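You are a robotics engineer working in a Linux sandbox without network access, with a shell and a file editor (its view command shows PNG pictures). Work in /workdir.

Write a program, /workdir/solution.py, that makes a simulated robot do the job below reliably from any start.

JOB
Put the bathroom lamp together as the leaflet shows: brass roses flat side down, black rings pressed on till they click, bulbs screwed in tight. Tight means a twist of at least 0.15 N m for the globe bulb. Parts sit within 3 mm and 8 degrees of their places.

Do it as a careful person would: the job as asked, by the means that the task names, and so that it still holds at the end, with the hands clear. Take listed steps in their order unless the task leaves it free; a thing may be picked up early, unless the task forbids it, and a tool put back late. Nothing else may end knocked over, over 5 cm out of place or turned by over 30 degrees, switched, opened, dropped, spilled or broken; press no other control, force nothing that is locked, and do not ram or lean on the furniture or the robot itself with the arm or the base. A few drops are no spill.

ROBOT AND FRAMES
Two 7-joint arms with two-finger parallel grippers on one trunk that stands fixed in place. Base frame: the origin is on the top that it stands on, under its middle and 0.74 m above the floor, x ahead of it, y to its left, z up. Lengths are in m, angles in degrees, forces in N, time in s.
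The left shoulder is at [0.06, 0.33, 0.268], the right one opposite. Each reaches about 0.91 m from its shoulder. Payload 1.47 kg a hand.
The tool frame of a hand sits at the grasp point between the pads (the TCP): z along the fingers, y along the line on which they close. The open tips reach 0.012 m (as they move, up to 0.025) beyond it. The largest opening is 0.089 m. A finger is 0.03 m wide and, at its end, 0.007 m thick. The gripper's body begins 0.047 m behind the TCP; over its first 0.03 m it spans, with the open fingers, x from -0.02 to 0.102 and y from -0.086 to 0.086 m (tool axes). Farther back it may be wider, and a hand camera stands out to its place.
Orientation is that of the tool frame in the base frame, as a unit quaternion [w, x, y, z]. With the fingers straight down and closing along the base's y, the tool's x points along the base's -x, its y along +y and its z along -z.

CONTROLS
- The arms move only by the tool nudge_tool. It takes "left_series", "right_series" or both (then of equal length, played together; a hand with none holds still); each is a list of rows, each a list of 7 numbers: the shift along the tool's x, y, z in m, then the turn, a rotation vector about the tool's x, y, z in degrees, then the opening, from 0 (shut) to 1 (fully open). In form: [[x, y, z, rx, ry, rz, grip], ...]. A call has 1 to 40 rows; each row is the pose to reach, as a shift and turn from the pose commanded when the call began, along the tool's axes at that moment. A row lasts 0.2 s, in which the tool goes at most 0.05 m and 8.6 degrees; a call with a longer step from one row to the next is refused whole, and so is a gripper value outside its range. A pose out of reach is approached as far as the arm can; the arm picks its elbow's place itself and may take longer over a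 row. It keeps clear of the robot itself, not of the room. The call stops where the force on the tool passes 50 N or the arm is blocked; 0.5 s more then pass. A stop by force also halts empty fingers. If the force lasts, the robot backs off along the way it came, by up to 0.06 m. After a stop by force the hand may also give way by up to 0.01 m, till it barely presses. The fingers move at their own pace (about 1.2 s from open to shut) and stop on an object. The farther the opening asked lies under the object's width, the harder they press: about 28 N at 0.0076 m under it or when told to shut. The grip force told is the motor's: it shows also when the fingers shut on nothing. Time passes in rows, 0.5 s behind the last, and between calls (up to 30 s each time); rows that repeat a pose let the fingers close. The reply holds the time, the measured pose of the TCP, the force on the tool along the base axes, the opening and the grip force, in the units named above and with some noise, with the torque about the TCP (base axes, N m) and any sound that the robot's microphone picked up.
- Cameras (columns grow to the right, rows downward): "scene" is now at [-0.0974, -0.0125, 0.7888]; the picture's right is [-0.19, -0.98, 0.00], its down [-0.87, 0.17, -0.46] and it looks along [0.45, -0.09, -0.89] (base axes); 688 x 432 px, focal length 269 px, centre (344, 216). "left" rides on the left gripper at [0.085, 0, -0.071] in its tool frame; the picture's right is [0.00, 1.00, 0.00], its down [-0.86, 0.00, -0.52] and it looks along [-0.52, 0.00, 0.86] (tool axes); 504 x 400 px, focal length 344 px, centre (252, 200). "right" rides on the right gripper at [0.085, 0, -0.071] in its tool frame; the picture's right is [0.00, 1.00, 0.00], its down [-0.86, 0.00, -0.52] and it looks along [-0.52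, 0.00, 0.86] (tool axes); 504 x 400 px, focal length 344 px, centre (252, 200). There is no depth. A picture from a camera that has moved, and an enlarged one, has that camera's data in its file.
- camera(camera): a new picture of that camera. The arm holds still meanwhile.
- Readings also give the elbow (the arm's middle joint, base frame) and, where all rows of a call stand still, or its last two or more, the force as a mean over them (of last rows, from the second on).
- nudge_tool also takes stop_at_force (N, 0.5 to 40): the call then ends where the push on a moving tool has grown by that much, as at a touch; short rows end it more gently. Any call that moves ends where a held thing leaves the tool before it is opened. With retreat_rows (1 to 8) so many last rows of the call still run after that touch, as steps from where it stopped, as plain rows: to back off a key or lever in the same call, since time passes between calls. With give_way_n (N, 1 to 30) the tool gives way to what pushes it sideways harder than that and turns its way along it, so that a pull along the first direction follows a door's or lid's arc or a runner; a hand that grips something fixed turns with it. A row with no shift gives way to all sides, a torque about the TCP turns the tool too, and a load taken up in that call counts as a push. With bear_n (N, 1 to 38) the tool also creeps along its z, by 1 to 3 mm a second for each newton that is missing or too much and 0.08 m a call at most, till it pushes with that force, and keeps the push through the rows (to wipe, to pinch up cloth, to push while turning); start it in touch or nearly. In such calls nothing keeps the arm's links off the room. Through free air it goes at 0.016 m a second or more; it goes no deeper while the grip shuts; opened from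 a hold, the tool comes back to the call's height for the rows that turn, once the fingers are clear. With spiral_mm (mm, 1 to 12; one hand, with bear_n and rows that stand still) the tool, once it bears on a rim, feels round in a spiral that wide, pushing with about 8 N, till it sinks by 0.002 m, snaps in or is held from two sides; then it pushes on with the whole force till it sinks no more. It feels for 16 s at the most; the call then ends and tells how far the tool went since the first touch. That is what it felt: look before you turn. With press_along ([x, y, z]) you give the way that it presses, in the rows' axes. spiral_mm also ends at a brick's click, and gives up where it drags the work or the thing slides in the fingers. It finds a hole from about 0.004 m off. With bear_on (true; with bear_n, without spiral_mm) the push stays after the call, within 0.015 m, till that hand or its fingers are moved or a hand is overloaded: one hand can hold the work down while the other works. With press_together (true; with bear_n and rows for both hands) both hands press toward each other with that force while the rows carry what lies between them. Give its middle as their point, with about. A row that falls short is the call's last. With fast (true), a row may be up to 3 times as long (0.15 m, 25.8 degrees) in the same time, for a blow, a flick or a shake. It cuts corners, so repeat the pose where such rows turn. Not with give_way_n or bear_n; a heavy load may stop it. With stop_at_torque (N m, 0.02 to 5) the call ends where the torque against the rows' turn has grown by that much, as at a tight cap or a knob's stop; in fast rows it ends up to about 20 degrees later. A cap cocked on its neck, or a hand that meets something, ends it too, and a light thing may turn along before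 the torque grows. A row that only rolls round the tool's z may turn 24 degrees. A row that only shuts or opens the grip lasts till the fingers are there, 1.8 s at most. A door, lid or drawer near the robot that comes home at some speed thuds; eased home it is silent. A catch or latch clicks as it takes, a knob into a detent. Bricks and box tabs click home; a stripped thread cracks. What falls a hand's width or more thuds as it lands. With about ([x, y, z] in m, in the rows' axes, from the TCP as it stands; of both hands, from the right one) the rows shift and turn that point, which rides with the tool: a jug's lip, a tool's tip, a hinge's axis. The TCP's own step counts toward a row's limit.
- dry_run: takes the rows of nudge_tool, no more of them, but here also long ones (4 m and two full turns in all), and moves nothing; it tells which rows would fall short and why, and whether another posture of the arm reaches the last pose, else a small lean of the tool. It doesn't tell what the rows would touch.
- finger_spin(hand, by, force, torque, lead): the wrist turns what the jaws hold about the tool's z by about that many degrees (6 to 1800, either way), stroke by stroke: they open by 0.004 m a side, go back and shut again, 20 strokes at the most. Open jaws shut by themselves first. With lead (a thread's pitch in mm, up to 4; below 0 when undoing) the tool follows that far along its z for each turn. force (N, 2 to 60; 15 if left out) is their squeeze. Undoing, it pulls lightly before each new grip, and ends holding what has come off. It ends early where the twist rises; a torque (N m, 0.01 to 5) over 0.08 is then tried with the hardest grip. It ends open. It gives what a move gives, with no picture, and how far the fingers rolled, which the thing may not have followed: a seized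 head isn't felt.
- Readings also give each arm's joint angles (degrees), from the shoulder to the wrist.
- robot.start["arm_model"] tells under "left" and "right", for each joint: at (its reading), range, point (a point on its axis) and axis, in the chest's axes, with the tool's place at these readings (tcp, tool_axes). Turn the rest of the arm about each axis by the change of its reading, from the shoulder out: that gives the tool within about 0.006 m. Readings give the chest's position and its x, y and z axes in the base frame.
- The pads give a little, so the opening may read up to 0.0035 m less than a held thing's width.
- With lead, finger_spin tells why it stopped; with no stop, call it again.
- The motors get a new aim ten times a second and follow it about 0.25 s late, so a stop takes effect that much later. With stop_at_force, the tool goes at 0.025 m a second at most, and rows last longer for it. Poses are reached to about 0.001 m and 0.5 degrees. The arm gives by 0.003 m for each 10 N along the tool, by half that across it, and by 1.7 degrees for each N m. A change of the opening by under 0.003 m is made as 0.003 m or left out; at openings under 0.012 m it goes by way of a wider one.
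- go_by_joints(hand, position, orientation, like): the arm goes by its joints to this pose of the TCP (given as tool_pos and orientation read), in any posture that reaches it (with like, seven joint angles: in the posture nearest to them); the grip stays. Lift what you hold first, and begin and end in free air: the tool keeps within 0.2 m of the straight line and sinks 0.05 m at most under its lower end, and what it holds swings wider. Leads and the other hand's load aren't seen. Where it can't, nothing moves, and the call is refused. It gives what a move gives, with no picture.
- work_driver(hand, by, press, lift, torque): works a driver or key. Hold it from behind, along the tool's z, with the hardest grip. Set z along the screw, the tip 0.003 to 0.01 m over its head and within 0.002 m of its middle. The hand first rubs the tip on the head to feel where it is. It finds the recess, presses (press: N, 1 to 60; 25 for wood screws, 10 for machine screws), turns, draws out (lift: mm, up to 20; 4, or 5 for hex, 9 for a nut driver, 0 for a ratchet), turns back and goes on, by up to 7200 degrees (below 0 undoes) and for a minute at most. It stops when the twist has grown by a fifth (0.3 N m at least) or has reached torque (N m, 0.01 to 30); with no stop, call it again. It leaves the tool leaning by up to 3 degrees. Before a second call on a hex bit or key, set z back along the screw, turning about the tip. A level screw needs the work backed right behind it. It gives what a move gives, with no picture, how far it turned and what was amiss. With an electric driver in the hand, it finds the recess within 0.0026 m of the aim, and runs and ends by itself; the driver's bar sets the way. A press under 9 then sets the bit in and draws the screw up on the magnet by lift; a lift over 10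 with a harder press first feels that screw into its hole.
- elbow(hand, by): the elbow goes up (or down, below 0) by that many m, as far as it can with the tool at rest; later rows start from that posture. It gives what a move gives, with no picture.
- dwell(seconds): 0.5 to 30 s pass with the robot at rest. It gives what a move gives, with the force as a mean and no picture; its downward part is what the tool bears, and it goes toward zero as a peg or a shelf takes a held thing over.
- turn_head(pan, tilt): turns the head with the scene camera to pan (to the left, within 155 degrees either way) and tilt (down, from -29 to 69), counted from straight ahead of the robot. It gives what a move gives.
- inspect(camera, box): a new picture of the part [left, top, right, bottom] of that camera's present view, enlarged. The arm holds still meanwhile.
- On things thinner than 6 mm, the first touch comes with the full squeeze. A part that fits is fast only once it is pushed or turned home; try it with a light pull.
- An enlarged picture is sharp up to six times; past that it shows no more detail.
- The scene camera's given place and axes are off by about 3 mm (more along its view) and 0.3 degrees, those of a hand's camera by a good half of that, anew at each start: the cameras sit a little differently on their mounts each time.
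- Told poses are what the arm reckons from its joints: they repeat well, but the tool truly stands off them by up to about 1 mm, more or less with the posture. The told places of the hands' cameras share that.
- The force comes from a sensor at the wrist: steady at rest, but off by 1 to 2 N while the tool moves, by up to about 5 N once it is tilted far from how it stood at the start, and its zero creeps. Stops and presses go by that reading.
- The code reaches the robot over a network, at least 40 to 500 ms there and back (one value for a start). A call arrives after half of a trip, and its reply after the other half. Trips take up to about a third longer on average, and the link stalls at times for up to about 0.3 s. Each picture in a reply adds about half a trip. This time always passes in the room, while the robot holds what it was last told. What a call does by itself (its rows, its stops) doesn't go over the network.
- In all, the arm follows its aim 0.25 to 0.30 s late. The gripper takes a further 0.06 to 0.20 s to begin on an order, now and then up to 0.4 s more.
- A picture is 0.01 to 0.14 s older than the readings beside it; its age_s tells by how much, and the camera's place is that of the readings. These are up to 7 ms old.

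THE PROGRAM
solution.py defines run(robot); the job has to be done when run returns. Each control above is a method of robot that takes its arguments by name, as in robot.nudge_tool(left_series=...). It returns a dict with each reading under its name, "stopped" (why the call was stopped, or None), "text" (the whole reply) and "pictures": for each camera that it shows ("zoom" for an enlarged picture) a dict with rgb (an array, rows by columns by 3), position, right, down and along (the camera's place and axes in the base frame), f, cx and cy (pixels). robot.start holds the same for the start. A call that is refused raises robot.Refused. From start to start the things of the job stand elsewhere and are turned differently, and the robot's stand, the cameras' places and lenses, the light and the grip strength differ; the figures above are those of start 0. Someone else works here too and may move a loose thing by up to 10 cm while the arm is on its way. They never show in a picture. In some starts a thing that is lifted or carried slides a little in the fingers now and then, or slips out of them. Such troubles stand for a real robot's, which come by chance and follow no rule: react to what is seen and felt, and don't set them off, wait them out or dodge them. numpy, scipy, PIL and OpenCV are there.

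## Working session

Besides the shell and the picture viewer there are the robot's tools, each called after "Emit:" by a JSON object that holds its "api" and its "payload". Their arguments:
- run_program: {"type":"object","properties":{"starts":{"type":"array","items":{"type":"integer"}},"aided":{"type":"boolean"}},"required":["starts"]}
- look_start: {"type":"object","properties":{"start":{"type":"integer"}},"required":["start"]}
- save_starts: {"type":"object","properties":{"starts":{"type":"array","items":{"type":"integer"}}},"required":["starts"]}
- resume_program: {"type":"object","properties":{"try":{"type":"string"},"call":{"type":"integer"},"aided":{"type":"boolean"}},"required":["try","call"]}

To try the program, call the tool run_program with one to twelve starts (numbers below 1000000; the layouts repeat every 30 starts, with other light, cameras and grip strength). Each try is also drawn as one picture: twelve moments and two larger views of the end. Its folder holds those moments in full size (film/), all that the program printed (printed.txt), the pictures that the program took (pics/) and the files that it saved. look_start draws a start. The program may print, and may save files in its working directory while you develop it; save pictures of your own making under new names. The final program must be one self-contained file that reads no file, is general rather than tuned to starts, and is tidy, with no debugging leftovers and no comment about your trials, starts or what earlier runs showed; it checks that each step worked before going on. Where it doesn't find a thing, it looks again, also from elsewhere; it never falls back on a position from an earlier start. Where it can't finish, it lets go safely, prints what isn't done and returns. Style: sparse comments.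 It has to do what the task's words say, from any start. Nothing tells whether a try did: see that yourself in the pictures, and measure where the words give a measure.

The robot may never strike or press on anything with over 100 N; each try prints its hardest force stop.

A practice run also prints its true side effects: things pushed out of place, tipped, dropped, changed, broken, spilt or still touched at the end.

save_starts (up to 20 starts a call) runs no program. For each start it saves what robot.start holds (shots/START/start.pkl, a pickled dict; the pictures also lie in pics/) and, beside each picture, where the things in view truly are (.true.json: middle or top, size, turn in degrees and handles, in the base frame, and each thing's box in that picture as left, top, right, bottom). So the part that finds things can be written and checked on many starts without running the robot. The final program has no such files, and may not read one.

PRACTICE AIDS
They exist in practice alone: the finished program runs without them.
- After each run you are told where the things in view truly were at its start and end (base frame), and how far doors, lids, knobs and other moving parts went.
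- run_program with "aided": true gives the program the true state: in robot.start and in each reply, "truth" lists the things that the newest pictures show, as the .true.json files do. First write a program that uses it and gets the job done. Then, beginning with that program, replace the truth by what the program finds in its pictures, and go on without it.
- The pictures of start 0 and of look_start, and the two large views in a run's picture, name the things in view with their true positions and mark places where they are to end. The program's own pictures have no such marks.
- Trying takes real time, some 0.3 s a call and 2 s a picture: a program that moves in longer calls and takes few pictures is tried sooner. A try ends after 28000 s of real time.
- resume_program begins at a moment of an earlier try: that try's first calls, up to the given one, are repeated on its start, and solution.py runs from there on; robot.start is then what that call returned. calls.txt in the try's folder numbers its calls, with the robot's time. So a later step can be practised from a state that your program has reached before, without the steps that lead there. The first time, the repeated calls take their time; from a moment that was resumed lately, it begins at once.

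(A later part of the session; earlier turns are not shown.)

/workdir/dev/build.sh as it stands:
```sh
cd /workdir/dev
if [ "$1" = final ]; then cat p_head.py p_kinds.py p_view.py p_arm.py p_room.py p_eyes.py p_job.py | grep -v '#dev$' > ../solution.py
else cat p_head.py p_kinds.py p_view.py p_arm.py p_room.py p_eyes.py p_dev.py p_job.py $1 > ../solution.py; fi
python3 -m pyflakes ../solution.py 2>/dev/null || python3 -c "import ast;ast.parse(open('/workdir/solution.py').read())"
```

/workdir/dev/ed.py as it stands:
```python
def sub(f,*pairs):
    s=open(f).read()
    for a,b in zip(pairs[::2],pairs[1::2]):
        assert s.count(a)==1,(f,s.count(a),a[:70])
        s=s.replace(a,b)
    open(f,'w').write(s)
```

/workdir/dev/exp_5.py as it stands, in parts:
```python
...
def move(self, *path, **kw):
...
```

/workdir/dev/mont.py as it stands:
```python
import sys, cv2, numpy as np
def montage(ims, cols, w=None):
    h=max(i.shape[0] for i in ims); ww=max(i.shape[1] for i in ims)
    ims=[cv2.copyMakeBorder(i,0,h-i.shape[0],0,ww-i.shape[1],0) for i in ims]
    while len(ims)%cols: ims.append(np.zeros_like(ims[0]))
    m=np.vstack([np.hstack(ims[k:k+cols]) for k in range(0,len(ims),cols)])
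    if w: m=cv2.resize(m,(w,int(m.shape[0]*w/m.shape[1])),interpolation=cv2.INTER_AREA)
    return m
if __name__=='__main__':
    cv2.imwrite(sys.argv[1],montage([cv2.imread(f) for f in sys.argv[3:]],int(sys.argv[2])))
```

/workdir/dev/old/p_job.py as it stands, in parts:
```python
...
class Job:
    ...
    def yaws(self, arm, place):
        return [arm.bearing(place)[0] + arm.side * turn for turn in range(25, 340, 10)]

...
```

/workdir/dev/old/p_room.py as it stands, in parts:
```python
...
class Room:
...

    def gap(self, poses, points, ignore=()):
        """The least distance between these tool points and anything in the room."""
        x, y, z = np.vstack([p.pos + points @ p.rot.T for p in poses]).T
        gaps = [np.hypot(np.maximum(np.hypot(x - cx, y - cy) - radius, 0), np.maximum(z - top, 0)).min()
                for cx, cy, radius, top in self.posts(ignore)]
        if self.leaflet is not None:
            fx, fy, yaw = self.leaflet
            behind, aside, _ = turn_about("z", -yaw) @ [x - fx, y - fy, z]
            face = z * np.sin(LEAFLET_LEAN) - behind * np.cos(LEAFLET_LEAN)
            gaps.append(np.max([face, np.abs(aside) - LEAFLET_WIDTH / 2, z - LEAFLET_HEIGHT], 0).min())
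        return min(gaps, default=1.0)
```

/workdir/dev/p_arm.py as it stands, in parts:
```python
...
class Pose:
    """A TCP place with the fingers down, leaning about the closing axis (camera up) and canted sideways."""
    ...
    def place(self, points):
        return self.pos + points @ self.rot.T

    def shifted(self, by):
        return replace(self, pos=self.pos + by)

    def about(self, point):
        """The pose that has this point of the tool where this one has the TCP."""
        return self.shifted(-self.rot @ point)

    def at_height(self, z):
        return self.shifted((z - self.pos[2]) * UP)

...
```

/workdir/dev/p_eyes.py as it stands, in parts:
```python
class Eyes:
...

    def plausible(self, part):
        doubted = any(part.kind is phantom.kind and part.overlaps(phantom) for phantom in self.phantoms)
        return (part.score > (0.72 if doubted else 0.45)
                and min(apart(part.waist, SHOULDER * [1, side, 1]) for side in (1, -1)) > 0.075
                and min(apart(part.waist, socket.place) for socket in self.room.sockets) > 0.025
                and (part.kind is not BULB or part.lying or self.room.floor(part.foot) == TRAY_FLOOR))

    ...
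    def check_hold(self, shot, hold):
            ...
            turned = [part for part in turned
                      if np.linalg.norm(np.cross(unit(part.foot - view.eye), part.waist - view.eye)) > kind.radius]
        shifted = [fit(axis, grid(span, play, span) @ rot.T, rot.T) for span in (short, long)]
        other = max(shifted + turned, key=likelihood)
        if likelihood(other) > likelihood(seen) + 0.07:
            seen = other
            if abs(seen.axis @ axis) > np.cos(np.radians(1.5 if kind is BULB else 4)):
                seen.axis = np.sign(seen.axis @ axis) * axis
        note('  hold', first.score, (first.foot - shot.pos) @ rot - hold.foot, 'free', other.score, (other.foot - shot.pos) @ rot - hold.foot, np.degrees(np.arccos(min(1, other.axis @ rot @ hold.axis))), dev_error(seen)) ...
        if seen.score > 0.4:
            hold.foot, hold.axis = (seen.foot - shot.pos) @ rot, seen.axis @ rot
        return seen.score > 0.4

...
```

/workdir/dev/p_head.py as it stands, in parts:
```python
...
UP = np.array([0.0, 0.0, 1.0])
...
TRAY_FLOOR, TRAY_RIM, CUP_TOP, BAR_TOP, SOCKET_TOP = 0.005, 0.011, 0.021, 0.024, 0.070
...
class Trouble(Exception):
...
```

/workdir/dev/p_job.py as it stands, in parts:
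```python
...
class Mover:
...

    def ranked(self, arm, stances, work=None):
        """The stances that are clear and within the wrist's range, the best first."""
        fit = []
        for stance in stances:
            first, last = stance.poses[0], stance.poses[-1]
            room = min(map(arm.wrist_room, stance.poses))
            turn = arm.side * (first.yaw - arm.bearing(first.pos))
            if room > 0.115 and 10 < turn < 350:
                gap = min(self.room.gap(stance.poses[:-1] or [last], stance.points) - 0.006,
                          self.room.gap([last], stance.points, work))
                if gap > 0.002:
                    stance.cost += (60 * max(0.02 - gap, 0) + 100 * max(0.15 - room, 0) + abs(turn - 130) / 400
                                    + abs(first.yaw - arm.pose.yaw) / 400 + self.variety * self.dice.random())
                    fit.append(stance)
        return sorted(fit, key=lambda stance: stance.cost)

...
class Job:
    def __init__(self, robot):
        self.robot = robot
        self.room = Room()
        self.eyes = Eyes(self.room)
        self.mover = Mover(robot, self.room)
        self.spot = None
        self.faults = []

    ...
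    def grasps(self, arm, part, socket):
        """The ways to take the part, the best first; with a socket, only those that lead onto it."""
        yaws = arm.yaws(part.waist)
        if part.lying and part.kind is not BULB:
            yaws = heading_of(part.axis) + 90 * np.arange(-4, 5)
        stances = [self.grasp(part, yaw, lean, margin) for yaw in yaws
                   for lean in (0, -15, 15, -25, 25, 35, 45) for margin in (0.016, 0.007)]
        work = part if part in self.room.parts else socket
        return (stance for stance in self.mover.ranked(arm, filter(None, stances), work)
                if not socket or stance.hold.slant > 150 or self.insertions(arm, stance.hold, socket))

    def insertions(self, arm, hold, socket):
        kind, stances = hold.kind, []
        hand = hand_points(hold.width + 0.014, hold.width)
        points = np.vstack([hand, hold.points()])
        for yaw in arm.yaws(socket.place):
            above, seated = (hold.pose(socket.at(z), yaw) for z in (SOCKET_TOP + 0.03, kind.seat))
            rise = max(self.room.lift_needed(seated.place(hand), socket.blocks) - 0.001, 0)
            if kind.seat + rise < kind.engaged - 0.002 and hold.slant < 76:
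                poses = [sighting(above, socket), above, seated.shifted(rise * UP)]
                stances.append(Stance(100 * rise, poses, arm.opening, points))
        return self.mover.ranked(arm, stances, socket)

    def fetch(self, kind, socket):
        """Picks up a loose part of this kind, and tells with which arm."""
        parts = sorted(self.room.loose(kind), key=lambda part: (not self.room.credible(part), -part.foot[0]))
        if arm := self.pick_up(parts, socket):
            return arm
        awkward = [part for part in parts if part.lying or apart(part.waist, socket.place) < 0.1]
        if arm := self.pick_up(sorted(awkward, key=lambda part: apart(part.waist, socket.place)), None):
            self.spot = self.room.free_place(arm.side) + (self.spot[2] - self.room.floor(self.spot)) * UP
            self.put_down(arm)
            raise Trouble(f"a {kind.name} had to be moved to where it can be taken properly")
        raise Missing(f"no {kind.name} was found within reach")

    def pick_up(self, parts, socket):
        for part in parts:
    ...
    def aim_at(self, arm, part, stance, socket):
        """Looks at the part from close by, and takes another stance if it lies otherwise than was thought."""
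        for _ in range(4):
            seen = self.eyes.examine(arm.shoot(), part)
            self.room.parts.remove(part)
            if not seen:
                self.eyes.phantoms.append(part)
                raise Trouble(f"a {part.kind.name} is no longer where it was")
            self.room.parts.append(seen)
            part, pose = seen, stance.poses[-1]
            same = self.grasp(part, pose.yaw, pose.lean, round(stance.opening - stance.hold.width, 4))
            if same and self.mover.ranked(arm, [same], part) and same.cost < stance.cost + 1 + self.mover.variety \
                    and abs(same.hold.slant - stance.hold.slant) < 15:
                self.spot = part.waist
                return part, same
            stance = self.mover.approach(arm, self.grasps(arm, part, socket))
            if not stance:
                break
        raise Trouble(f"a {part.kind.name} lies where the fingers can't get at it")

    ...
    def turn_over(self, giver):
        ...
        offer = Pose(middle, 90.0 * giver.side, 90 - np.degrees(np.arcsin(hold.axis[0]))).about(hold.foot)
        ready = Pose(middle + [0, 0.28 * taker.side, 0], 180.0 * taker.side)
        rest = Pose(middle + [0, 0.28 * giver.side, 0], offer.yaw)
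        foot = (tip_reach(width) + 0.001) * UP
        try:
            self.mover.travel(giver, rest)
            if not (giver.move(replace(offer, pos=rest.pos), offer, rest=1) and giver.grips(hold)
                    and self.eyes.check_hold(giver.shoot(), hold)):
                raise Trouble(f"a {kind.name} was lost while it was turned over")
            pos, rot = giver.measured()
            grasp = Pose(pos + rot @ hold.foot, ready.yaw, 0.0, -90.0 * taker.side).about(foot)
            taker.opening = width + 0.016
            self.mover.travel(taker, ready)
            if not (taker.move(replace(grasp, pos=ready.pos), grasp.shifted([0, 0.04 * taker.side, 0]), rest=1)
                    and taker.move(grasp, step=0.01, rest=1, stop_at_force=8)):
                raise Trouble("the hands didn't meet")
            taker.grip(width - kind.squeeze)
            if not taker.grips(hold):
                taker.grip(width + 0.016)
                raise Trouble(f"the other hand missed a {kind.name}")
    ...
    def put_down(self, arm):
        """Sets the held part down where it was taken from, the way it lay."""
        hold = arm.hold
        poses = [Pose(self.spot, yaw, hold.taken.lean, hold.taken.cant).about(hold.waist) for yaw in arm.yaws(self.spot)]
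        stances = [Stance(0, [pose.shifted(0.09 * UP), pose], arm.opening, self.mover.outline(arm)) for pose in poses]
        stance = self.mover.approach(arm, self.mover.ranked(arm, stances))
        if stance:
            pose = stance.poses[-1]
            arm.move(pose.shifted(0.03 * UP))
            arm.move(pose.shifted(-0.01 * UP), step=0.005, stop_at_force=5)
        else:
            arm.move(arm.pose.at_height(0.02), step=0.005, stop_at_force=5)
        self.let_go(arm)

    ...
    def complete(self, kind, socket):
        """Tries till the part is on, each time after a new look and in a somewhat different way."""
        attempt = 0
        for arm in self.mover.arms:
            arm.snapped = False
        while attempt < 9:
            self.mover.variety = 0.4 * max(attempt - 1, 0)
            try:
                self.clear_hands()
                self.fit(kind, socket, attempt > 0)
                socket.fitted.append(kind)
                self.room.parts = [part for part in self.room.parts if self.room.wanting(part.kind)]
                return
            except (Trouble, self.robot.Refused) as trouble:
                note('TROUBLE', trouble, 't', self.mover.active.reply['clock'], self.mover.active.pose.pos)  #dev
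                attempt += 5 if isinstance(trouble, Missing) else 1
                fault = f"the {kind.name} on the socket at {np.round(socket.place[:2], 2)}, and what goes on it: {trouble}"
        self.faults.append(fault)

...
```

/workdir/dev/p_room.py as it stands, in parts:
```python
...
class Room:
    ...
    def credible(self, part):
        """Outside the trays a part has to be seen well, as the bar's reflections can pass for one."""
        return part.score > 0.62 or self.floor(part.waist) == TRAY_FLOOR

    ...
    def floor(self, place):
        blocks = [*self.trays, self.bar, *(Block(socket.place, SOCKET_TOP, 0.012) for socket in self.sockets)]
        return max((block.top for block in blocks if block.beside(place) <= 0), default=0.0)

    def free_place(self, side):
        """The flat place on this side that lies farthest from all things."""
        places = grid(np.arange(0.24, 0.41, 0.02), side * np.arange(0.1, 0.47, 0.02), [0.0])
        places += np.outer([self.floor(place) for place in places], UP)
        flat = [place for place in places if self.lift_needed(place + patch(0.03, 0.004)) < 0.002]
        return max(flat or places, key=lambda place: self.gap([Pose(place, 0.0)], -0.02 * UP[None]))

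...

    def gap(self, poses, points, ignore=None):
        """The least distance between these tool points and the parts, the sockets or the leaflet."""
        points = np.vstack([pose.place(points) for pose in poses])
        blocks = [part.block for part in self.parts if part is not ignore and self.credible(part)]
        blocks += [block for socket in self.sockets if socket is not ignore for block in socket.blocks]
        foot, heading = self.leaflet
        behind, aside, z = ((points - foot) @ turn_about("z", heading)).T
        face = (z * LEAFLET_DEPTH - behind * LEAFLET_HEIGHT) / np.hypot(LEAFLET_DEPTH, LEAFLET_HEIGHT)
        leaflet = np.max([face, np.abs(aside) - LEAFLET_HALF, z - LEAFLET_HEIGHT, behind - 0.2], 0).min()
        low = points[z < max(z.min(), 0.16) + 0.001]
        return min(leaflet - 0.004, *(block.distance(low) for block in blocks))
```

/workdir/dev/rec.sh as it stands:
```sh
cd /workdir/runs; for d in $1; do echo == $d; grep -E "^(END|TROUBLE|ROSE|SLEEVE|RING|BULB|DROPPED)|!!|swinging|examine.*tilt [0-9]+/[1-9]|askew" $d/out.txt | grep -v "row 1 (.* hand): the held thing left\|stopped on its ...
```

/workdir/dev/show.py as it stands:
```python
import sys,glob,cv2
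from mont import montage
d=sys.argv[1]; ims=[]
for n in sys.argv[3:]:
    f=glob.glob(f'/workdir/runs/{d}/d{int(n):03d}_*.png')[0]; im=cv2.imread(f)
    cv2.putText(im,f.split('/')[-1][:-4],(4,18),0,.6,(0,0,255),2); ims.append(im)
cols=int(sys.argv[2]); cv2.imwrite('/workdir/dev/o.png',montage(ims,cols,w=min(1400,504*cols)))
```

```bash
cd /workdir/dev; sed -n 108,128p ../runs/035_start62/out.txt | cut -c1-200;  sed -n 176,200p ../runs/035_start62/out.txt | cut -c1-200; sed -n 255,292p ../runs/035_start62/out.txt | cut -c1-200; grep "^sockets" ../runs/035_start62/out.txt; python3 show.py ../runs/035_start62 2 38 40
```

```text
 stance left cost 0.144 angles [123.0, 0.0, 0.0] turn 165 wrist 0.289 open 0.0888 via 0 z 0.14 t 262.7
  [d027 look_at]
  on socket 0.0 [-0.0008, 0.0015, 0.0291] ERR [12.8, -64.6, 28.6] tilt 0/0
 stance left cost 0.3047 angles [53.0, 0.0, 0.0] turn 95 wrist 0.289 open 0.0888 via 0 z 0.14 t 264.9
  [d028 look_at]
  on socket 0.0 [0.0009, 0.0011, 0.0299] ERR [14.5, -65.0, 29.4] tilt 0/0
 stance left cost 0.1855 angles [104.0, 20.0, 0.0] turn 126 wrist 0.3396 open 0.0888 via 0 z 0.3542 t 268.7
  [d029 look_down_on]
scan rose 0.80@0.314,0.159/180 0.58@0.333,-0.083/90 | sleeve 0.96@0.446,0.462 0.82@0.360,0.469 0.80@0.271,0.475 | ring 0.87@0.237,-0.216 0.87@0.325,-0.213 0.83@0.412,-0.206 | bulb 0.82@0.240,-0.300 0.
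 stance left cost 0.0849 angles [108.0, 20.0, 0.0] turn 146 wrist 0.3073 open 0.0888 via 0 z 0.3542 t 272.4
  [d030 look_down_on]
scan rose 0.76@0.315,0.159/180 0.58@0.333,-0.083/90 | sleeve 0.96@0.446,0.462 0.82@0.360,0.469 0.80@0.271,0.475 | ring 0.87@0.237,-0.216 0.87@0.325,-0.213 0.83@0.412,-0.206 | bulb 0.82@0.240,-0.300 0.
 stance left cost 0.1195 angles [92.0, 20.0, 0.0] turn 107 wrist 0.4214 open 0.0888 via 0 z 0.3542 t 278.0
  [d031 look_down_on]
scan rose 0.73@0.314,0.159 0.58@0.333,-0.083/90 | sleeve 0.85@0.272,0.473 0.84@0.359,0.468 0.82@0.447,0.461 | ring 0.87@0.237,-0.216 0.87@0.325,-0.213 0.83@0.412,-0.206 | bulb 0.82@0.240,-0.300 0.78@0
 stance left cost 0.2502 angles [182.0, 20.0, 0.0] turn 122 wrist 0.3246 open 0.0888 via 0 z 0.3542 t 283.7
  [d032 look_down_on]
scan rose 0.73@0.314,0.159 0.58@0.333,-0.083/90 | sleeve 0.92@0.269,0.475 0.84@0.359,0.468 0.82@0.447,0.461 | ring 0.87@0.237,-0.216 0.87@0.325,-0.213 0.83@0.412,-0.206 | bulb 0.82@0.240,-0.300 0.78@0
 stance left cost 0.1337 angles [178.0, 20.0, 0.0] turn 151 wrist 0.357 open 0.0888 via 0 z 0.3542 t 290.9
  [d033 look_down_on]
scan rose 0.73@0.314,0.159 0.58@0.333,-0.083/90 | sleeve 0.96@0.445,0.462 0.95@0.357,0.468 0.89@0.269,0.475 | ring 0.87@0.237,-0.216 0.87@0.325,-0.213 0.83@0.412,-0.206 | bulb 0.82@0.240,-0.300 0.78@0
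scan rose 0.75@0.316,0.157/180 | sleeve 0.96@0.446,0.461 0.95@0.358,0.468 0.88@0.271,0.474 | ring 0.86@0.325,-0.213 0.82@0.412,-0.209 0.79@0.237,-0.216 | bulb 0.85@0.416,-0.293 0.77@0.240,-0.301 0.76@
 stance left cost 0.3434 angles [102.0, 20.0, 0.0] turn 44 wrist 0.4127 open 0.0888 via 0 z 0.3542 t 441.8
  [d047 look_down_on]
scan rose 0.75@0.316,0.157/180 | sleeve 0.93@0.271,0.473 0.86@0.447,0.461 0.86@0.359,0.467 | ring 0.86@0.325,-0.213 0.82@0.412,-0.209 0.79@0.237,-0.216 | bulb 0.85@0.416,-0.293 0.77@0.240,-0.301 0.76@
 stance right cost 0.3558 angles [-112.0, 20.0, 0.0] turn 129 wrist 0.3851 open 0.0888 via 0 z 0.3542 t 399.1
  [d048 look_down_on]
scan rose 0.75@0.316,0.157/180 0.47@0.219,-0.316/180 | sleeve 0.93@0.271,0.473 0.86@0.447,0.461 0.86@0.359,0.467 | ring 0.86@0.413,-0.209 0.84@0.325,-0.212 0.79@0.238,-0.216 | bulb 0.94@0.417,-0.293 0
 stance left cost 1.4179 angles [91.0, 0.0, 0.0] turn 125 wrist 0.2344 open 0.0694 via 0 z 0.137 t 453.0
  [d049 aim_at]
  tipped 0.7014 2.0611 [-0.0004, -0.0015, -0.0086]
  examine [0.7, 0.6] [0.3136, 0.1559, 0.037] [0.0, 0.0, -1.0] ERR [0.6, -1.1, -0.5] tilt 180/0
  gripped 0.054 22.7 [0.3, 0.1, 0.4]
  [d050 turn_over]
  hold 0.4498 [-0.0, 0.0002, -0.0038] free 0.7646 [0.0005, 0.0002, 0.0102] nan ERR [0.2, 1.5, 0.8] tilt 90/90
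TROUBLE the other hand missed a rose t 507.6 [0.32, 0.28, 0.27]
 stance left cost 1.2573 angles [111.0, 0.0, 0.0] turn 145 wrist 0.2328 open 0.0444 via 0 z 0.1373 t 507.6
  !! [7.6, -9.4, 29.0, 161.7, 10.6, 26.8, -42.8] ['stops so far: 1, the hardest at 58 N', 'stopped in row 8 (left hand): the force on the tool passed its limit at 58 N (the readings are from after the
  !! [7.6, -9.3, 29.0, 161.7, 10.5, 26.9, -42.8] ['stops so far: 2, the hardest at 58 N', 'stopped in row 1 (left hand): the force on the tool passed its limit at 50 N (the readings are from after the
 stance left cost 0.187 angles [103.0, 0.0, 0.0] turn 145 wrist 0.289 open 0.0888 via 0 z 0.14 t 516.8
  [d051 look_at]
  on socket 0.0 [-0.0012, 0.0033, 0.0254] ERR [11.4, -59.8, 24.9] tilt 0/0
 stance left cost 0.4409 angles [33.0, 0.0, 0.0] turn 75 wrist 0.289 open 0.0888 via 0 z 0.14 t 518.9
  [d052 look_at]
  on socket 0.0 [0.0012, 0.001, 0.0297] ERR [13.8, -62.1, 29.2] tilt 0/0
 stance left cost 0.2884 angles [10.0, 20.0, 0.0] turn 39 wrist 0.4852 open 0.0888 via 0 z 0.3542 t 522.6
TROUBLE the other hand missed a rose t 715.7 [0.32, 0.28, 0.27]
 stance left cost 1.1028 angles [110.0, 0.0, 0.0] turn 145 wrist 0.2325 open 0.0444 via 0 z 0.1377 t 715.7
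  !! [27.1, -8.5, 8.3, 162.0, 3.1, 26.4, -37.3] ['stops so far: 4, the hardest at 58 N', 'stopped in row 1 (left hand): the force on the tool passed its limit at 50 N (the readings are from after the 
 stance left cost 0.0813 angles [93.0, 0.0, 0.0] turn 135 wrist 0.289 open 0.0888 via 0 z 0.14 t 724.6
  [d068 look_at]
  on socket 0.0 [-0.0004, 0.0035, 0.0255] ERR [14.3, -60.6, 25.0] tilt 0/0
 stance left cost 0.5246 angles [23.0, 0.0, 0.0] turn 65 wrist 0.289 open 0.0888 via 0 z 0.14 t 726.9
  [d069 look_at]
  on socket 0.0 [0.0011, 0.0009, 0.0297] ERR [15.7, -63.2, 29.2] tilt 0/0
 stance left cost 0.459 angles [110.0, 20.0, 0.0] turn 138 wrist 0.3328 open 0.0888 via 0 z 0.3542 t 730.6
  [d070 look_down_on]
scan rose 0.85@0.313,0.158 0.47@0.219,-0.316/180 | sleeve 0.86@0.447,0.461 0.80@0.271,0.475 0.79@0.359,0.469 | ring 0.86@0.413,-0.209 0.84@0.325,-0.212 0.79@0.238,-0.216 | bulb 0.94@0.417,-0.293 0.93@
 stance left cost 2.9215 angles [81.0, 0.0, 0.0] turn 115 wrist 0.2312 open 0.0694 via 0 z 0.137 t 735.4
  [d071 aim_at]
  tipped 0.74 175.1945 [0.0002, 0.0004, -0.0024]
  examine [0.72, 0.68] [0.3109, 0.1548, 0.037] [0.0, 0.0, -1.0] ERR [-0.1, -1.2, -0.5] tilt 180/0
 stance left cost 1.5857 angles [110.0, 0.0, 0.0] turn 145 wrist 0.2315 open 0.0694 via 0 z 0.137 t 743.2
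  [d072 aim_at]
  tipped 0.6678 0.6835 [0.0003, -0.0006, 0.0017]
  examine [0.67, 0.65] [0.3111, 0.1563, 0.024] [0.0, 0.0, 1.0] ERR [0.1, 0.3, -0.5] tilt 0/0
 stance left cost 3.444 angles [270.0, 0.0, 0.0] turn 305 wrist 0.2307 open 0.0694 via 0 z 0.137 t 746.8
  [d073 aim_at]
  tipped 0.7545 0.514 [0.0, 0.0008, 0.0015]
  examine [0.75, 0.52] [0.3107, 0.1564, 0.024] [0.0, 0.0, 1.0] ERR [-0.3, 0.4, -0.5] tilt 0/0
  gripped 0.054 23.4 [0.6, -0.3, 0.0]
 stance left cost 0.4932 angles [143.0, -0.0, -0.0] turn 185 wrist 0.2819 open 0.0444 via 0 z 0.123 t 763.2
  [d074 carry_to]
  hold 0.7802 [-0.0, -0.0006, -0.0017] free 0.8101 [-0.0008, -0.0006, -0.001] 0.0 ERR [1.5, -0.4, 2.1] tilt 0/0
  socket 0.8544 [0.0004, -0.0005, 0.0] ERR [0.0, -0.6]
  inserted 0.0035 [2.5, -2.8, 0.5]
  [d075 look_at]
  on socket 0.8465 [0.0009, 0.0004, 0.0034] ERR [0.9, -0.2, 2.9] tilt 0/0
ROSE [0.3101, 0.1991, 0.024] t 777.6
TROUBLE no rose was found within reach t 778.8 [0.3257, 0.091, 0.16]
 stance left cost 0.1621 angles [93.0, 20.0, 0.0] turn 128 wrist 0.368 open 0.0888 via 0 z 0.3542 t 778.8
  [d076 look_down_on]
scan rose 0.47@0.219,-0.316/180 | sleeve 0.86@0.447,0.461 0.80@0.271,0.475 0.79@0.359,0.469 | ring 0.86@0.413,-0.209 0.84@0.325,-0.212 0.79@0.238,-0.216 | bulb 0.94@0.417,-0.293 0.93@0.329,-0.297 0.79
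TROUBLE no rose was found within reach t 783.0 [0.3227, 0.1465, 0.3542]
sockets [4.95, 4.95, 3.47, 3.43, 2.8] 0.8669 [0.3436, -0.0172, 0.024] 0.8563 [0.326, 0.091, 0.024] 0.8018 [0.3101, 0.1991, 0.024]
```

View /workdir/dev/o.png

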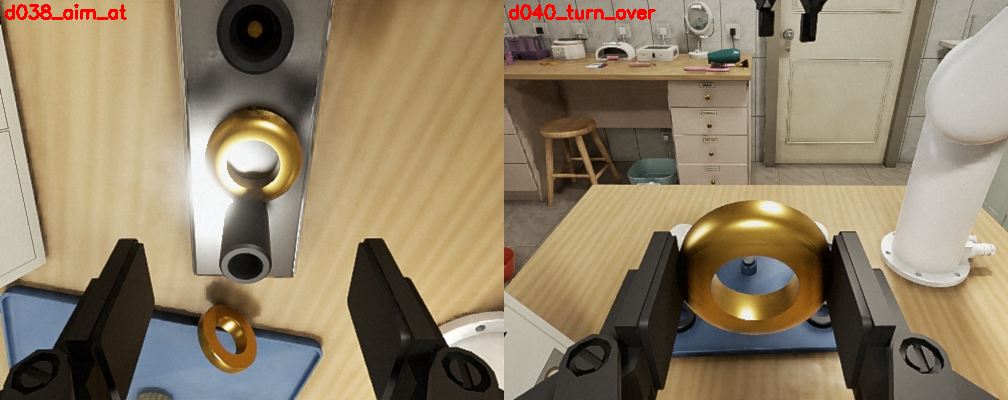

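```bash
cd /workdir/dev; cat > e11.py <<'EOF'
from ed import sub
sub('p_room.py',
'''    def gap(self, poses, points, ignore=None):''','''    def gap(self, poses, points, ignore=()):''',
'''if part is not ignore and self.credible(part)]''','''if part not in ignore and self.credible(part)]''',
'''if socket is not ignore for block''','''if socket not in ignore for block''')
sub('p_job.py',
'''    def ranked(self, arm, stances, work=None):''','''    def ranked(self, arm, stances, work=None, carried=None):''',
'''self.room.gap(stance.poses[:-1] or [last], stance.points) - 0.006,
                          self.room.gap([last], stance.points, work))''',
'''self.room.gap(stance.poses[:-1] or [last], stance.points, [carried]) - 0.006,
                          self.room.gap([last], stance.points, [carried, work]))''',
'''self.insertions(arm, stance.hold, socket))

    def insertions(self, arm, hold, socket):''','''self.insertions(arm, stance.hold, socket, part))

    def insertions(self, arm, hold, socket, part=None):''',
'''        return self.mover.ranked(arm, stances, socket)

    def fetch''','''        return self.mover.ranked(arm, stances, socket, part)

    def fetch''',
'''            self.spot = self.room.free_place(arm.side) + (self.spot[2] - self.room.floor(self.spot)) * UP
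            self.put_down(arm)
            raise Trouble(f"a {kind.name} had to be moved to where it can be taken properly")
''','''            self.put_down(arm)
            raise Trouble(f"a {kind.name} had to be moved to where it can be taken properly")
        for part in parts:
            self.eyes.doubt(part)
''',
'''            self.room.parts.remove(part)
            if not seen:
                self.eyes.phantoms.append(part)
                raise Trouble(f"a {part.kind.name} is no longer where it was")
            self.room.parts.append(seen)
''','''            if not seen:
                self.eyes.doubt(part)
                raise Trouble(f"a {part.kind.name} is no longer where it was")
            self.room.parts[self.room.parts.index(part)] = seen
''',
'''                self.spot = part.waist
''','''                self.fetched = part
''',
'''        self.spot = None
''','''        self.fetched = None
''',
'''                raise Trouble(f"a {kind.name} was lost while it was turned over")
''','''                raise Trouble(f"a {kind.name} was lost while it was turned over")
            if not hold.flipped:
                return giver
''',
'''        """Sets the held part down where it was taken from, the way it lay."""
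        hold = arm.hold
        poses = [Pose(self.spot, yaw, hold.taken.lean, hold.taken.cant).about(hold.waist) for yaw in arm.yaws(self.spot)]
''','''        """Sets the held part down the way it lay: in its tray if it stood there, or else on a free place."""
        hold, spot = arm.hold, self.fetched.waist
        if self.fetched.lying or self.room.floor(spot) != TRAY_FLOOR:
            spot = self.room.free_place(arm.side) + (spot[2] - self.room.floor(spot)) * UP
        poses = [Pose(spot, yaw, hold.taken.lean, hold.taken.cant).about(hold.waist) for yaw in arm.yaws(spot)]
''',
'''        if stance:
            pose = stance.poses[-1]
            arm.move(pose.shifted(0.03 * UP))
            arm.move(pose.shifted(-0.01 * UP), step=0.005, stop_at_force=5)
        else:
            arm.move(arm.pose.at_height(0.02), step=0.005, stop_at_force=5)
''','''        arm.move(stance.poses[-1].shifted(-0.01 * UP) if stance else arm.pose.at_height(0.02), step=0.005, stop_at_force=5)
''',
'''attempt += 5 if isinstance''','''attempt += 4 if isinstance''')
sub('p_eyes.py',
'''    def plausible(self, part):''','''    def doubt(self, part):
        """Forgets the part; one at its place has to be seen better from now on."""
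        self.room.parts.remove(part)
        self.phantoms.append(part)

    def plausible(self, part):''',
"np.degrees(np.arccos(min(1, other.axis @ rot @ hold.axis)))","np.degrees(np.arccos(np.clip(other.axis @ rot @ hold.axis, -1, 1)))")
EOF
python3 e11.py; sh build.sh exp_5.py; grep -n "self.spot" p_*.py
```

```text
(no output)
```

Emit:
{"api": "run_program", "payload": {"starts": [60,62,65,66,67], "aided": true}}

```text
start 60: the program ran to its end; ended at 364 s after 207 calls; force stops 0; side effects: none; picture: runs/036_start60/film.png
truly, at the start (base frame, m): lamp bar middle [0.268, -0.031, 0.035], turned 86.0 degrees; lamp rose middle [0.187, 0.274, 0.012], turned -89.0 degrees; fluted sleeve middle [0.185, 0.359, 0.018], turned -89.0 degrees; lamp rose middle [0.275, 0.276, 0.012], turned -89.0 degrees; fluted sleeve middle [0.273, 0.361, 0.018], turned -89.0 degrees; lamp rose middle [0.363, 0.278, 0.012], turned -89.0 degrees; fluted sleeve middle [0.361, 0.363, 0.018], turned -89.0 degrees; locking ring middle [0.187, -0.321, 0.01], turned -86.0 degrees; globe bulb middle [0.193, -0.406, 0.045], turned -86.0 degrees; locking ring middle [0.275, -0.315, 0.01], turned -86.0 degrees; globe bulb middle [0.281, -0.4, 0.045], turned -86.0 degrees; locking ring middle [0.362, -0.309, 0.01], turned -86.0 degrees; globe bulb middle [0.368, -0.394, 0.045], turned -86.0 degrees; bathroom lamp leaflet middle [0.492, -0.012, 0.133], turned -89.0 degrees; blue sleeve tray middle [0.274, 0.316, 0.006], turned -89.0 degrees; blue bulb tray middle [0.278, -0.36, 0.011], turned -86.0 degrees
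truly, at the end (base frame, m): lamp bar middle [0.268, -0.031, 0.035], turned 86.0 degrees; lamp rose middle [0.276, 0.078, 0.031], turned -63.0 degrees; lamp rose middle [0.268, -0.031, 0.031], turned 177.0 degrees; fluted sleeve middle [0.273, 0.361, 0.018], turned -89.0 degrees; lamp rose middle [0.26, -0.141, 0.031], turned -161.0 degrees; fluted sleeve middle [0.361, 0.363, 0.018], turned -89.0 degrees; locking ring middle [0.187, -0.321, 0.01], turned -86.0 degrees; globe bulb middle [0.193, -0.406, 0.045], turned -86.0 degrees; locking ring middle [0.275, -0.315, 0.01], turned -86.0 degrees; globe bulb middle [0.281, -0.4, 0.045], turned -86.0 degrees; locking ring middle [0.362, -0.309, 0.01], turned -86.0 degrees; globe bulb middle [0.368, -0.394, 0.045], turned -86.0 degrees; blue bulb tray middle [0.278, -0.36, 0.011], turned -86.0 degrees; blue sleeve tray middle [0.274, 0.316, 0.006], turned -89.0 degrees

start 62: the program ran to its end; ended at 413 s after 346 calls; force stops 0; side effects: none; picture: runs/036_start62/film.png
truly, at the start (base frame, m): lamp bar middle [0.326, 0.092, 0.035], turned -81.0 degrees; lamp rose middle [0.263, 0.387, 0.012], turned -94.0 degrees; fluted sleeve middle [0.269, 0.472, 0.018], turned -94.0 degrees; lamp rose middle [0.351, 0.381, 0.012], turned -94.0 degrees; fluted sleeve middle [0.357, 0.466, 0.018], turned -94.0 degrees; lamp rose middle [0.438, 0.375, 0.012], turned -94.0 degrees; fluted sleeve middle [0.444, 0.46, 0.018], turned -94.0 degrees; locking ring middle [0.237, -0.215, 0.01], turned -88.0 degrees; globe bulb middle [0.241, -0.3, 0.045], turned -88.0 degrees; locking ring middle [0.325, -0.211, 0.01], turned -88.0 degrees; globe bulb middle [0.329, -0.296, 0.045], turned -88.0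 degrees; locking ring middle [0.413, -0.208, 0.01], turned -88.0 degrees; globe bulb middle [0.417, -0.293, 0.045], turned -88.0 degrees; blue sleeve tray middle [0.353, 0.421, 0.006], turned -94.0 degrees; bathroom lamp leaflet middle [0.552, 0.078, 0.133], turned -88.0 degrees; blue bulb tray middle [0.327, -0.256, 0.011], turned -88.0 degrees
truly, at the end (base frame, m): lamp bar middle [0.326, 0.092, 0.035], turned -81.0 degrees; fluted sleeve middle [0.269, 0.472, 0.018], turned -94.0 degrees; lamp rose middle [0.309, 0.2, 0.031], turned -23.0 degrees; fluted sleeve middle [0.357, 0.466, 0.018], turned -94.0 degrees; lamp rose middle [0.343, -0.017, 0.031], turned -116.0 degrees; fluted sleeve middle [0.444, 0.46, 0.018], turned -94.0 degrees; globe bulb middle [0.241, -0.3, 0.045], turned -88.0 degrees; locking ring middle [0.325, -0.211, 0.01], turned -88.0 degrees; globe bulb middle [0.329, -0.296, 0.045], turned -88.0 degrees; locking ring middle [0.413, -0.208, 0.01], turned -88.0 degrees; globe bulb middle [0.417, -0.293, 0.045], turned -88.0 degrees; blue sleeve tray middle [0.354, 0.421, 0.006], turned -94.0 degrees; blue bulb tray middle [0.327, -0.256, 0.011], turned -88.0 degrees

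start 65: the program ran to its end; ended at 324 s after 209 calls; force stops 0; side effects: none; picture: runs/036_start65/film.png
truly, at the start (base frame, m): lamp bar middle [0.259, 0.006, 0.035], turned 46.0 degrees; lamp rose middle [0.215, 0.271, 0.012], turned -83.0 degrees; fluted sleeve middle [0.204, 0.355, 0.018], turned -83.0 degrees; lamp rose middle [0.302, 0.282, 0.012], turned -83.0 degrees; fluted sleeve middle [0.291, 0.366, 0.018], turned -83.0 degrees; lamp rose middle [0.389, 0.293, 0.012], turned -83.0 degrees; fluted sleeve middle [0.379, 0.377, 0.018], turned -83.0 degrees; locking ring middle [0.192, -0.314, 0.01], turned -91.0 degrees; globe bulb middle [0.191, -0.399, 0.045], turned -91.0 degrees; locking ring middle [0.28, -0.315, 0.01], turned -91.0 degrees; globe bulb middle [0.279, -0.4, 0.045], turned -91.0 degrees; locking ring middle [0.368, -0.315, 0.01], turned -91.0 degrees; globe bulb middle [0.367, -0.4, 0.045], turned -91.0 degrees; bathroom lamp leaflet middle [0.517, -0.02, 0.133], turned -90.0 degrees; blue sleeve tray middle [0.297, 0.321, 0.006], turned -83.0 degrees; blue bulb tray middle [0.28, -0.36, 0.011], turned -91.0 degrees
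truly, at the end (base frame, m): lamp bar middle [0.259, 0.006, 0.035], turned 46.0 degrees; lamp rose middle [0.259, 0.006, 0.031], turned 152.0 degrees; fluted sleeve middle [0.204, 0.355, 0.018], turned -83.0 degrees; lamp rose middle [0.182, -0.073, 0.031], turned -125.0 degrees; fluted sleeve middle [0.292, 0.366, 0.018], turned -83.0 degrees; lamp rose middle [0.336, 0.085, 0.031], turned -54.0 degrees; fluted sleeve middle [0.379, 0.377, 0.018], turned -83.0 degrees; locking ring middle [0.192, -0.314, 0.01], turned -91.0 degrees; globe bulb middle [0.191, -0.399, 0.045], turned -91.0 degrees; locking ring middle [0.28, -0.315, 0.01], turned -91.0 degrees; globe bulb middle [0.279, -0.4, 0.045], turned -91.0 degrees; locking ring middle [0.368, -0.315, 0.01], turned -91.0 degrees; globe bulb middle [0.367, -0.4, 0.045], turned -91.0 degrees; blue bulb tray middle [0.28, -0.36, 0.011], turned -91.0 degrees; blue sleeve tray middle [0.297, 0.321, 0.006], turned -83.0 degrees

start 66: the program crashed; ended at 54 s after 50 calls; force stops 0; side effects: none; picture: runs/036_start66/film.png
truly, at the start (base frame, m): lamp bar middle [0.311, -0.091, 0.035], turned -98.0 degrees; lamp rose middle [0.182, 0.15, 0.012], turned -90.0 degrees; lamp rose middle [0.27, 0.15, 0.012], turned -90.0 degrees; fluted sleeve middle [0.27, 0.235, 0.018], turned -90.0 degrees; lamp rose middle [0.358, 0.15, 0.012], turned -90.0 degrees; fluted sleeve middle [0.358, 0.235, 0.018], turned -90.0 degrees; locking ring middle [0.214, -0.417, 0.01], turned -86.0 degrees; globe bulb middle [0.219, -0.502, 0.045], turned -86.0 degrees; locking ring middle [0.302, -0.412, 0.01], turned -86.0 degrees; globe bulb middle [0.307, -0.497, 0.045], turned -86.0 degrees; locking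 ring middle [0.39, -0.406, 0.01], turned -86.0 degrees; globe bulb middle [0.395, -0.491, 0.045], turned -86.0 degrees; bathroom lamp leaflet middle [0.517, -0.12, 0.133], turned -90.0 degrees; blue bulb tray middle [0.305, -0.457, 0.011], turned -86.0 degrees; blue sleeve tray middle [0.27, 0.19, 0.006], turned -90.0 degrees
truly, at the end (base frame, m): lamp bar middle [0.311, -0.091, 0.035], turned -98.0 degrees; lamp rose middle [0.182, 0.15, 0.012], turned -90.0 degrees; fluted sleeve middle [0.182, 0.235, 0.018], turned -90.0 degrees; lamp rose middle [0.27, 0.15, 0.012], turned -90.0 degrees; fluted sleeve middle [0.27, 0.235, 0.018], turned -90.0 degrees; lamp rose middle [0.358, 0.15, 0.012], turned -90.0 degrees; fluted sleeve middle [0.358, 0.235, 0.018], turned -90.0 degrees; locking ring middle [0.214, -0.417, 0.01], turned -86.0 degrees; globe bulb middle [0.219, -0.502, 0.045], turned -86.0 degrees; locking ring middle [0.302, -0.412, 0.01], turned -86.0 degrees; globe bulb middle [0.307, -0.497, 0.045], turned -86.0 degrees; locking ring middle [0.39, -0.406, 0.01], turned -86.0 degrees; globe bulb middle [0.395, -0.491, 0.045], turned -86.0 degrees; bathroom lamp leaflet middle [0.517, -0.12, 0.133], turned -90.0 degrees; blue bulb tray middle [0.305, -0.457, 0.011], turned -86.0 degrees; blue sleeve tray middle [0.27, 0.19, 0.006], turned -90.0 degrees
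Traceback (most recent call last):
  File "solution.py", line 1524, in run
    step()
    ~~~~^^
  File "solution.py", line 1555, in assemble
    self.survey()
    ~~~~~~~~~~~^^
  File "solution.py", line 1108, in survey
    if not all(map(self.enough, kinds)) and (shot := self.mover.look_down_on(tray.centre)):
                                                     ~~~~~~~~~~~~~~~~~~~~~~~^^^^^^^^^^^^^
  File "solution.py", line 1061, in look_down_on
    for yaw in arm.yaws(place)]
               ~~~~~~~~^^^^^^^
  File "solution.py", line 432, in yaws
    return [self.bearing(place) + self.side * turn for turn in range(25, 340, 10)]
            ~~~~~~~~~~~~^^^^^^^
  File "solution.py", line 428, in bearing
    return heading_of(place - self.shoulder)
                      ~~~~~~^~~~~~~~~~~~~~~
ValueError: operands could not be broadcast together with shapes (2,) (3,)

start 67: the program ran to its end; ended at 473 s after 268 calls; force stops 0; side effects: none; picture: runs/036_start67/film.png
truly, at the start (base frame, m): lamp bar middle [0.379, 0.093, 0.035], turned 57.0 degrees; lamp rose middle [0.291, 0.389, 0.012], turned -93.0 degrees; fluted sleeve middle [0.296, 0.474, 0.018], turned -93.0 degrees; lamp rose middle [0.378, 0.384, 0.012], turned -93.0 degrees; fluted sleeve middle [0.383, 0.469, 0.018], turned -93.0 degrees; lamp rose middle [0.466, 0.379, 0.012], turned -93.0 degrees; fluted sleeve middle [0.471, 0.464, 0.018], turned -93.0 degrees; locking ring middle [0.302, -0.2, 0.01], turned -94.0 degrees; globe bulb middle [0.296, -0.284, 0.045], turned -94.0 degrees; locking ring middle [0.39, -0.206, 0.01], turned -94.0 degrees; globe bulb middle [0.383, -0.291, 0.045], turned -94.0 degrees; locking ring middle [0.477, -0.212, 0.01], turned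 -94.0 degrees; globe bulb middle [0.471, -0.297, 0.045], turned -94.0 degrees; bathroom lamp leaflet middle [0.617, 0.08, 0.133], turned -90.0 degrees; blue bulb tray middle [0.386, -0.251, 0.011], turned -94.0 degrees; blue sleeve tray middle [0.381, 0.424, 0.006], turned -93.0 degrees
truly, at the end (base frame, m): lamp bar middle [0.379, 0.093, 0.035], turned 57.0 degrees; lamp rose middle [0.38, 0.093, 0.031], turned -98.0 degrees; fluted sleeve middle [0.296, 0.474, 0.018], turned -93.0 degrees; lamp rose middle [0.44, 0.185, 0.031], turned -112.0 degrees; fluted sleeve middle [0.383, 0.469, 0.018], turned -93.0 degrees; lamp rose middle [0.318, 0.001, 0.031], turned -101.0 degrees; fluted sleeve middle [0.471, 0.464, 0.018], turned -93.0 degrees; locking ring middle [0.302, -0.2, 0.01], turned -94.0 degrees; globe bulb middle [0.296, -0.284, 0.045], turned -94.0 degrees; locking ring middle [0.39, -0.206, 0.01], turned -94.0 degrees; globe bulb middle [0.383, -0.291, 0.045], turned -94.0 degrees; locking ring middle [0.477, -0.212, 0.01], turned -94.0 degrees; globe bulb middle [0.471, -0.297, 0.045], turned -94.0 degrees; blue sleeve tray middle [0.381, 0.424, 0.006], turned -93.0 degrees; blue bulb tray middle [0.386, -0.251, 0.011], turned -94.0 degrees
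```

```bash
cd /workdir/dev; cut -c1-330 ../runs/036_start66/out.txt; sh rec.sh '036_*' 150; python3 --version; ls ../runs/036_start66/
```

```text
  [d000 survey]
  [d001 survey]
  [d002 survey]
leaflet 1.4882 [0.422, -0.122, 0.0] -1
sockets [5.17, 3.74, 3.68, 3.35, 3.33] 0.903 [0.2981, -0.2013, 0.024] 0.892 [0.3125, -0.0928, 0.024] 0.7382 [0.3272, 0.0155, 0.024]
 stance right cost 0.2693 angles [-172.0, 0.0, 0.0] turn 215 wrist 0.2934 open 0.0888 via 0 z 0.135 t 15.4
  [d003 calibrate]
  [d004 calibrate]
  [d005 calibrate]
calibrated right [0.0029, 0.0003, -0.0019] [0.3094, -0.0923, 0.0002, 0.0, -0.0004] [0.0108, -0.0711, -0.0108, 0.0711, -0.0, 0.0]
 stance left cost 0.1616 angles [256.0, 0.0, 0.0] turn 315 wrist 0.4298 open 0.0888 via 0 z 0.135 t 12.2
  [d006 calibrate]
  [d007 calibrate]
  [d008 calibrate]
calibrated left [-0.0004, 0.0015, 0.001] [0.3101, -0.091, -0.0, -0.0, 0.0] [0.2694, -0.0743, -0.2694, 0.0743, 0.0, 0.0]
trays [(array([0.272, 0.189]), array([0.095, 0.14 ]), 90), (array([ 0.305, -0.458]), array([0.14 , 0.095]), 4)]
scan rose 0.96@0.358,0.150 0.95@0.270,0.150 0.93@0.182,0.150 | sleeve 0.96@0.358,0.235 0.95@0.270,0.235 0.91@0.182,0.236 | ring  | bulb 
scan rose 0.96@0.358,0.150 0.95@0.270,0.150 0.93@0.182,0.150 | sleeve 0.96@0.358,0.235 0.95@0.270,0.235 0.91@0.182,0.236 | ring 0.84@0.388,-0.410 0.81@0.212,-0.422 0.79@0.300,-0.416 | bulb 0.76@0.218,-0.507 0.75@0.306,-0.501 0.73@0.395,-0.495
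scan rose 0.90@0.182,0.147 0.87@0.270,0.148 0.86@0.357,0.148 | sleeve 0.89@0.182,0.232 | ring 0.84@0.388,-0.410 0.81@0.212,-0.422 0.79@0.300,-0.416 | bulb 0.76@0.218,-0.507 0.75@0.306,-0.501 0.73@0.395,-0.495
== 036_start60
ROSE 55.1
TROUBLE the fingers met something beside a rose t 74.0 [0.3625, 0.2775, 0.0369]
DROPPED at [0.3659, 0.2725, 0.133] [-7.0, -3.0]
DROPPED at [0.362, 0.2716, 0.1326] [-23.0, 10.0]
ROSE 168.4
DROPPED at [0.274, 0.1672, 0.133] [-14.0, 7.0]
DROPPED at [0.2732, 0.1499, 0.133] [3.0, -4.0]
  ex 0.73 [0.2734, 0.1514, 0.0119] ERR [-0.4, -0.2, -1.1] tilt 22/32
  ex 0.77 [0.2734, 0.15, 0.0118] ERR [-0.4, -1.1, -1.5] tilt 27/32
ROSE 259.1
DROPPED at [0.199, 0.2414, 0.1375] [1.0, 0.0]
END [] 364.4
== 036_start62
ROSE 54.5
DROPPED at [0.3595, 0.2915, 0.133] [-8.0, -13.0]
DROPPED at [0.3394, 0.0388, 0.133] [10.0, 14.0]
ROSE 178.5
DROPPED at [0.332, 0.2644, 0.133] [-5.0, 10.0]
DROPPED at [0.2916, 0.2504, 0.133] [40.0, -7.0]
  ex 0.6 [0.2521, 0.2335, 0.0175] ERR [-0.8, 0.9, 1.7] tilt 37/36
  ex 0.6 [0.2517, 0.2331, 0.0175] ERR [-1.1, 0.6, 1.8] tilt 36/36
ROSE 297.1
  ex 0.32 [0.343, 0.2712, 0.0158] ERR [0.0, 0.3, 1.1] tilt 35/34
  ex 0.38 [0.3436, 0.2713, 0.0161] ERR [0.6, 0.5, 1.4] tilt 34/34
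DROPPED at [0.3361, 0.2398, 0.1287] [-9.0, -11.0]
 swinging
END [] 413.3
== 036_start65
ROSE 52.3
DROPPED at [0.3902, 0.2921, 0.133] [-19.0, 9.0]
DROPPED at [0.243, 0.0421, 0.133] [23.0, -2.0]
ROSE 138.9
DROPPED at [0.2407, 0.146, 0.1362] [22.0, 3.0]
DROPPED at [0.2486, 0.0769, 0.1366] [-8.0, -5.0]
ROSE 223.9
DROPPED at [0.173, 0.0584, 0.1332] [-30.0, -10.0]
  ex 0.83 [0.2732, 0.1156, 0.013] ERR [0.2, -0.4, -0.5] tilt 180/180
END [] 323.8
== 036_start66
== 036_start67
ROSE 63.4
DROPPED at [0.4286, 0.2999, 0.133] [13.0, 8.0]
DROPPED at [0.438, 0.2487, 0.1328] [1.0, 1.0]
  ex 0.83 [0.4295, 0.2629, 0.0267] ERR [-0.1, 1.2, -0.3] tilt 90/90
ROSE 251.8
TROUBLE the fingers missed a rose t 266.2 [0.3784, 0.3852, 0.028]
DROPPED at [0.4213, 0.2724, 0.133] [-19.0, -5.0]
DROPPED at [0.3966, 0.2794, 0.133] [7.0, 13.0]
ROSE 367.5
DROPPED at [0.3408, 0.2168, 0.133] [15.0, -11.0]
DROPPED at [0.3667, 0.1783, 0.133] [28.0, -2.0]
END [] 472.7
Python 3.13.15
calls.txt
d000_survey.png
d001_survey.png
d002_survey.png
d003_calibrate.png
d004_calibrate.png
d005_calibrate.png
d006_calibrate.png
d007_calibrate.png
d008_calibrate.png
film
film.png
log.pkl
out.txt
pics
printed.txt
solution.py
```

```bash
cd /workdir/dev; python3 show.py ../runs/036_start66 3 0 1 2
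```

```text
(no output)
```

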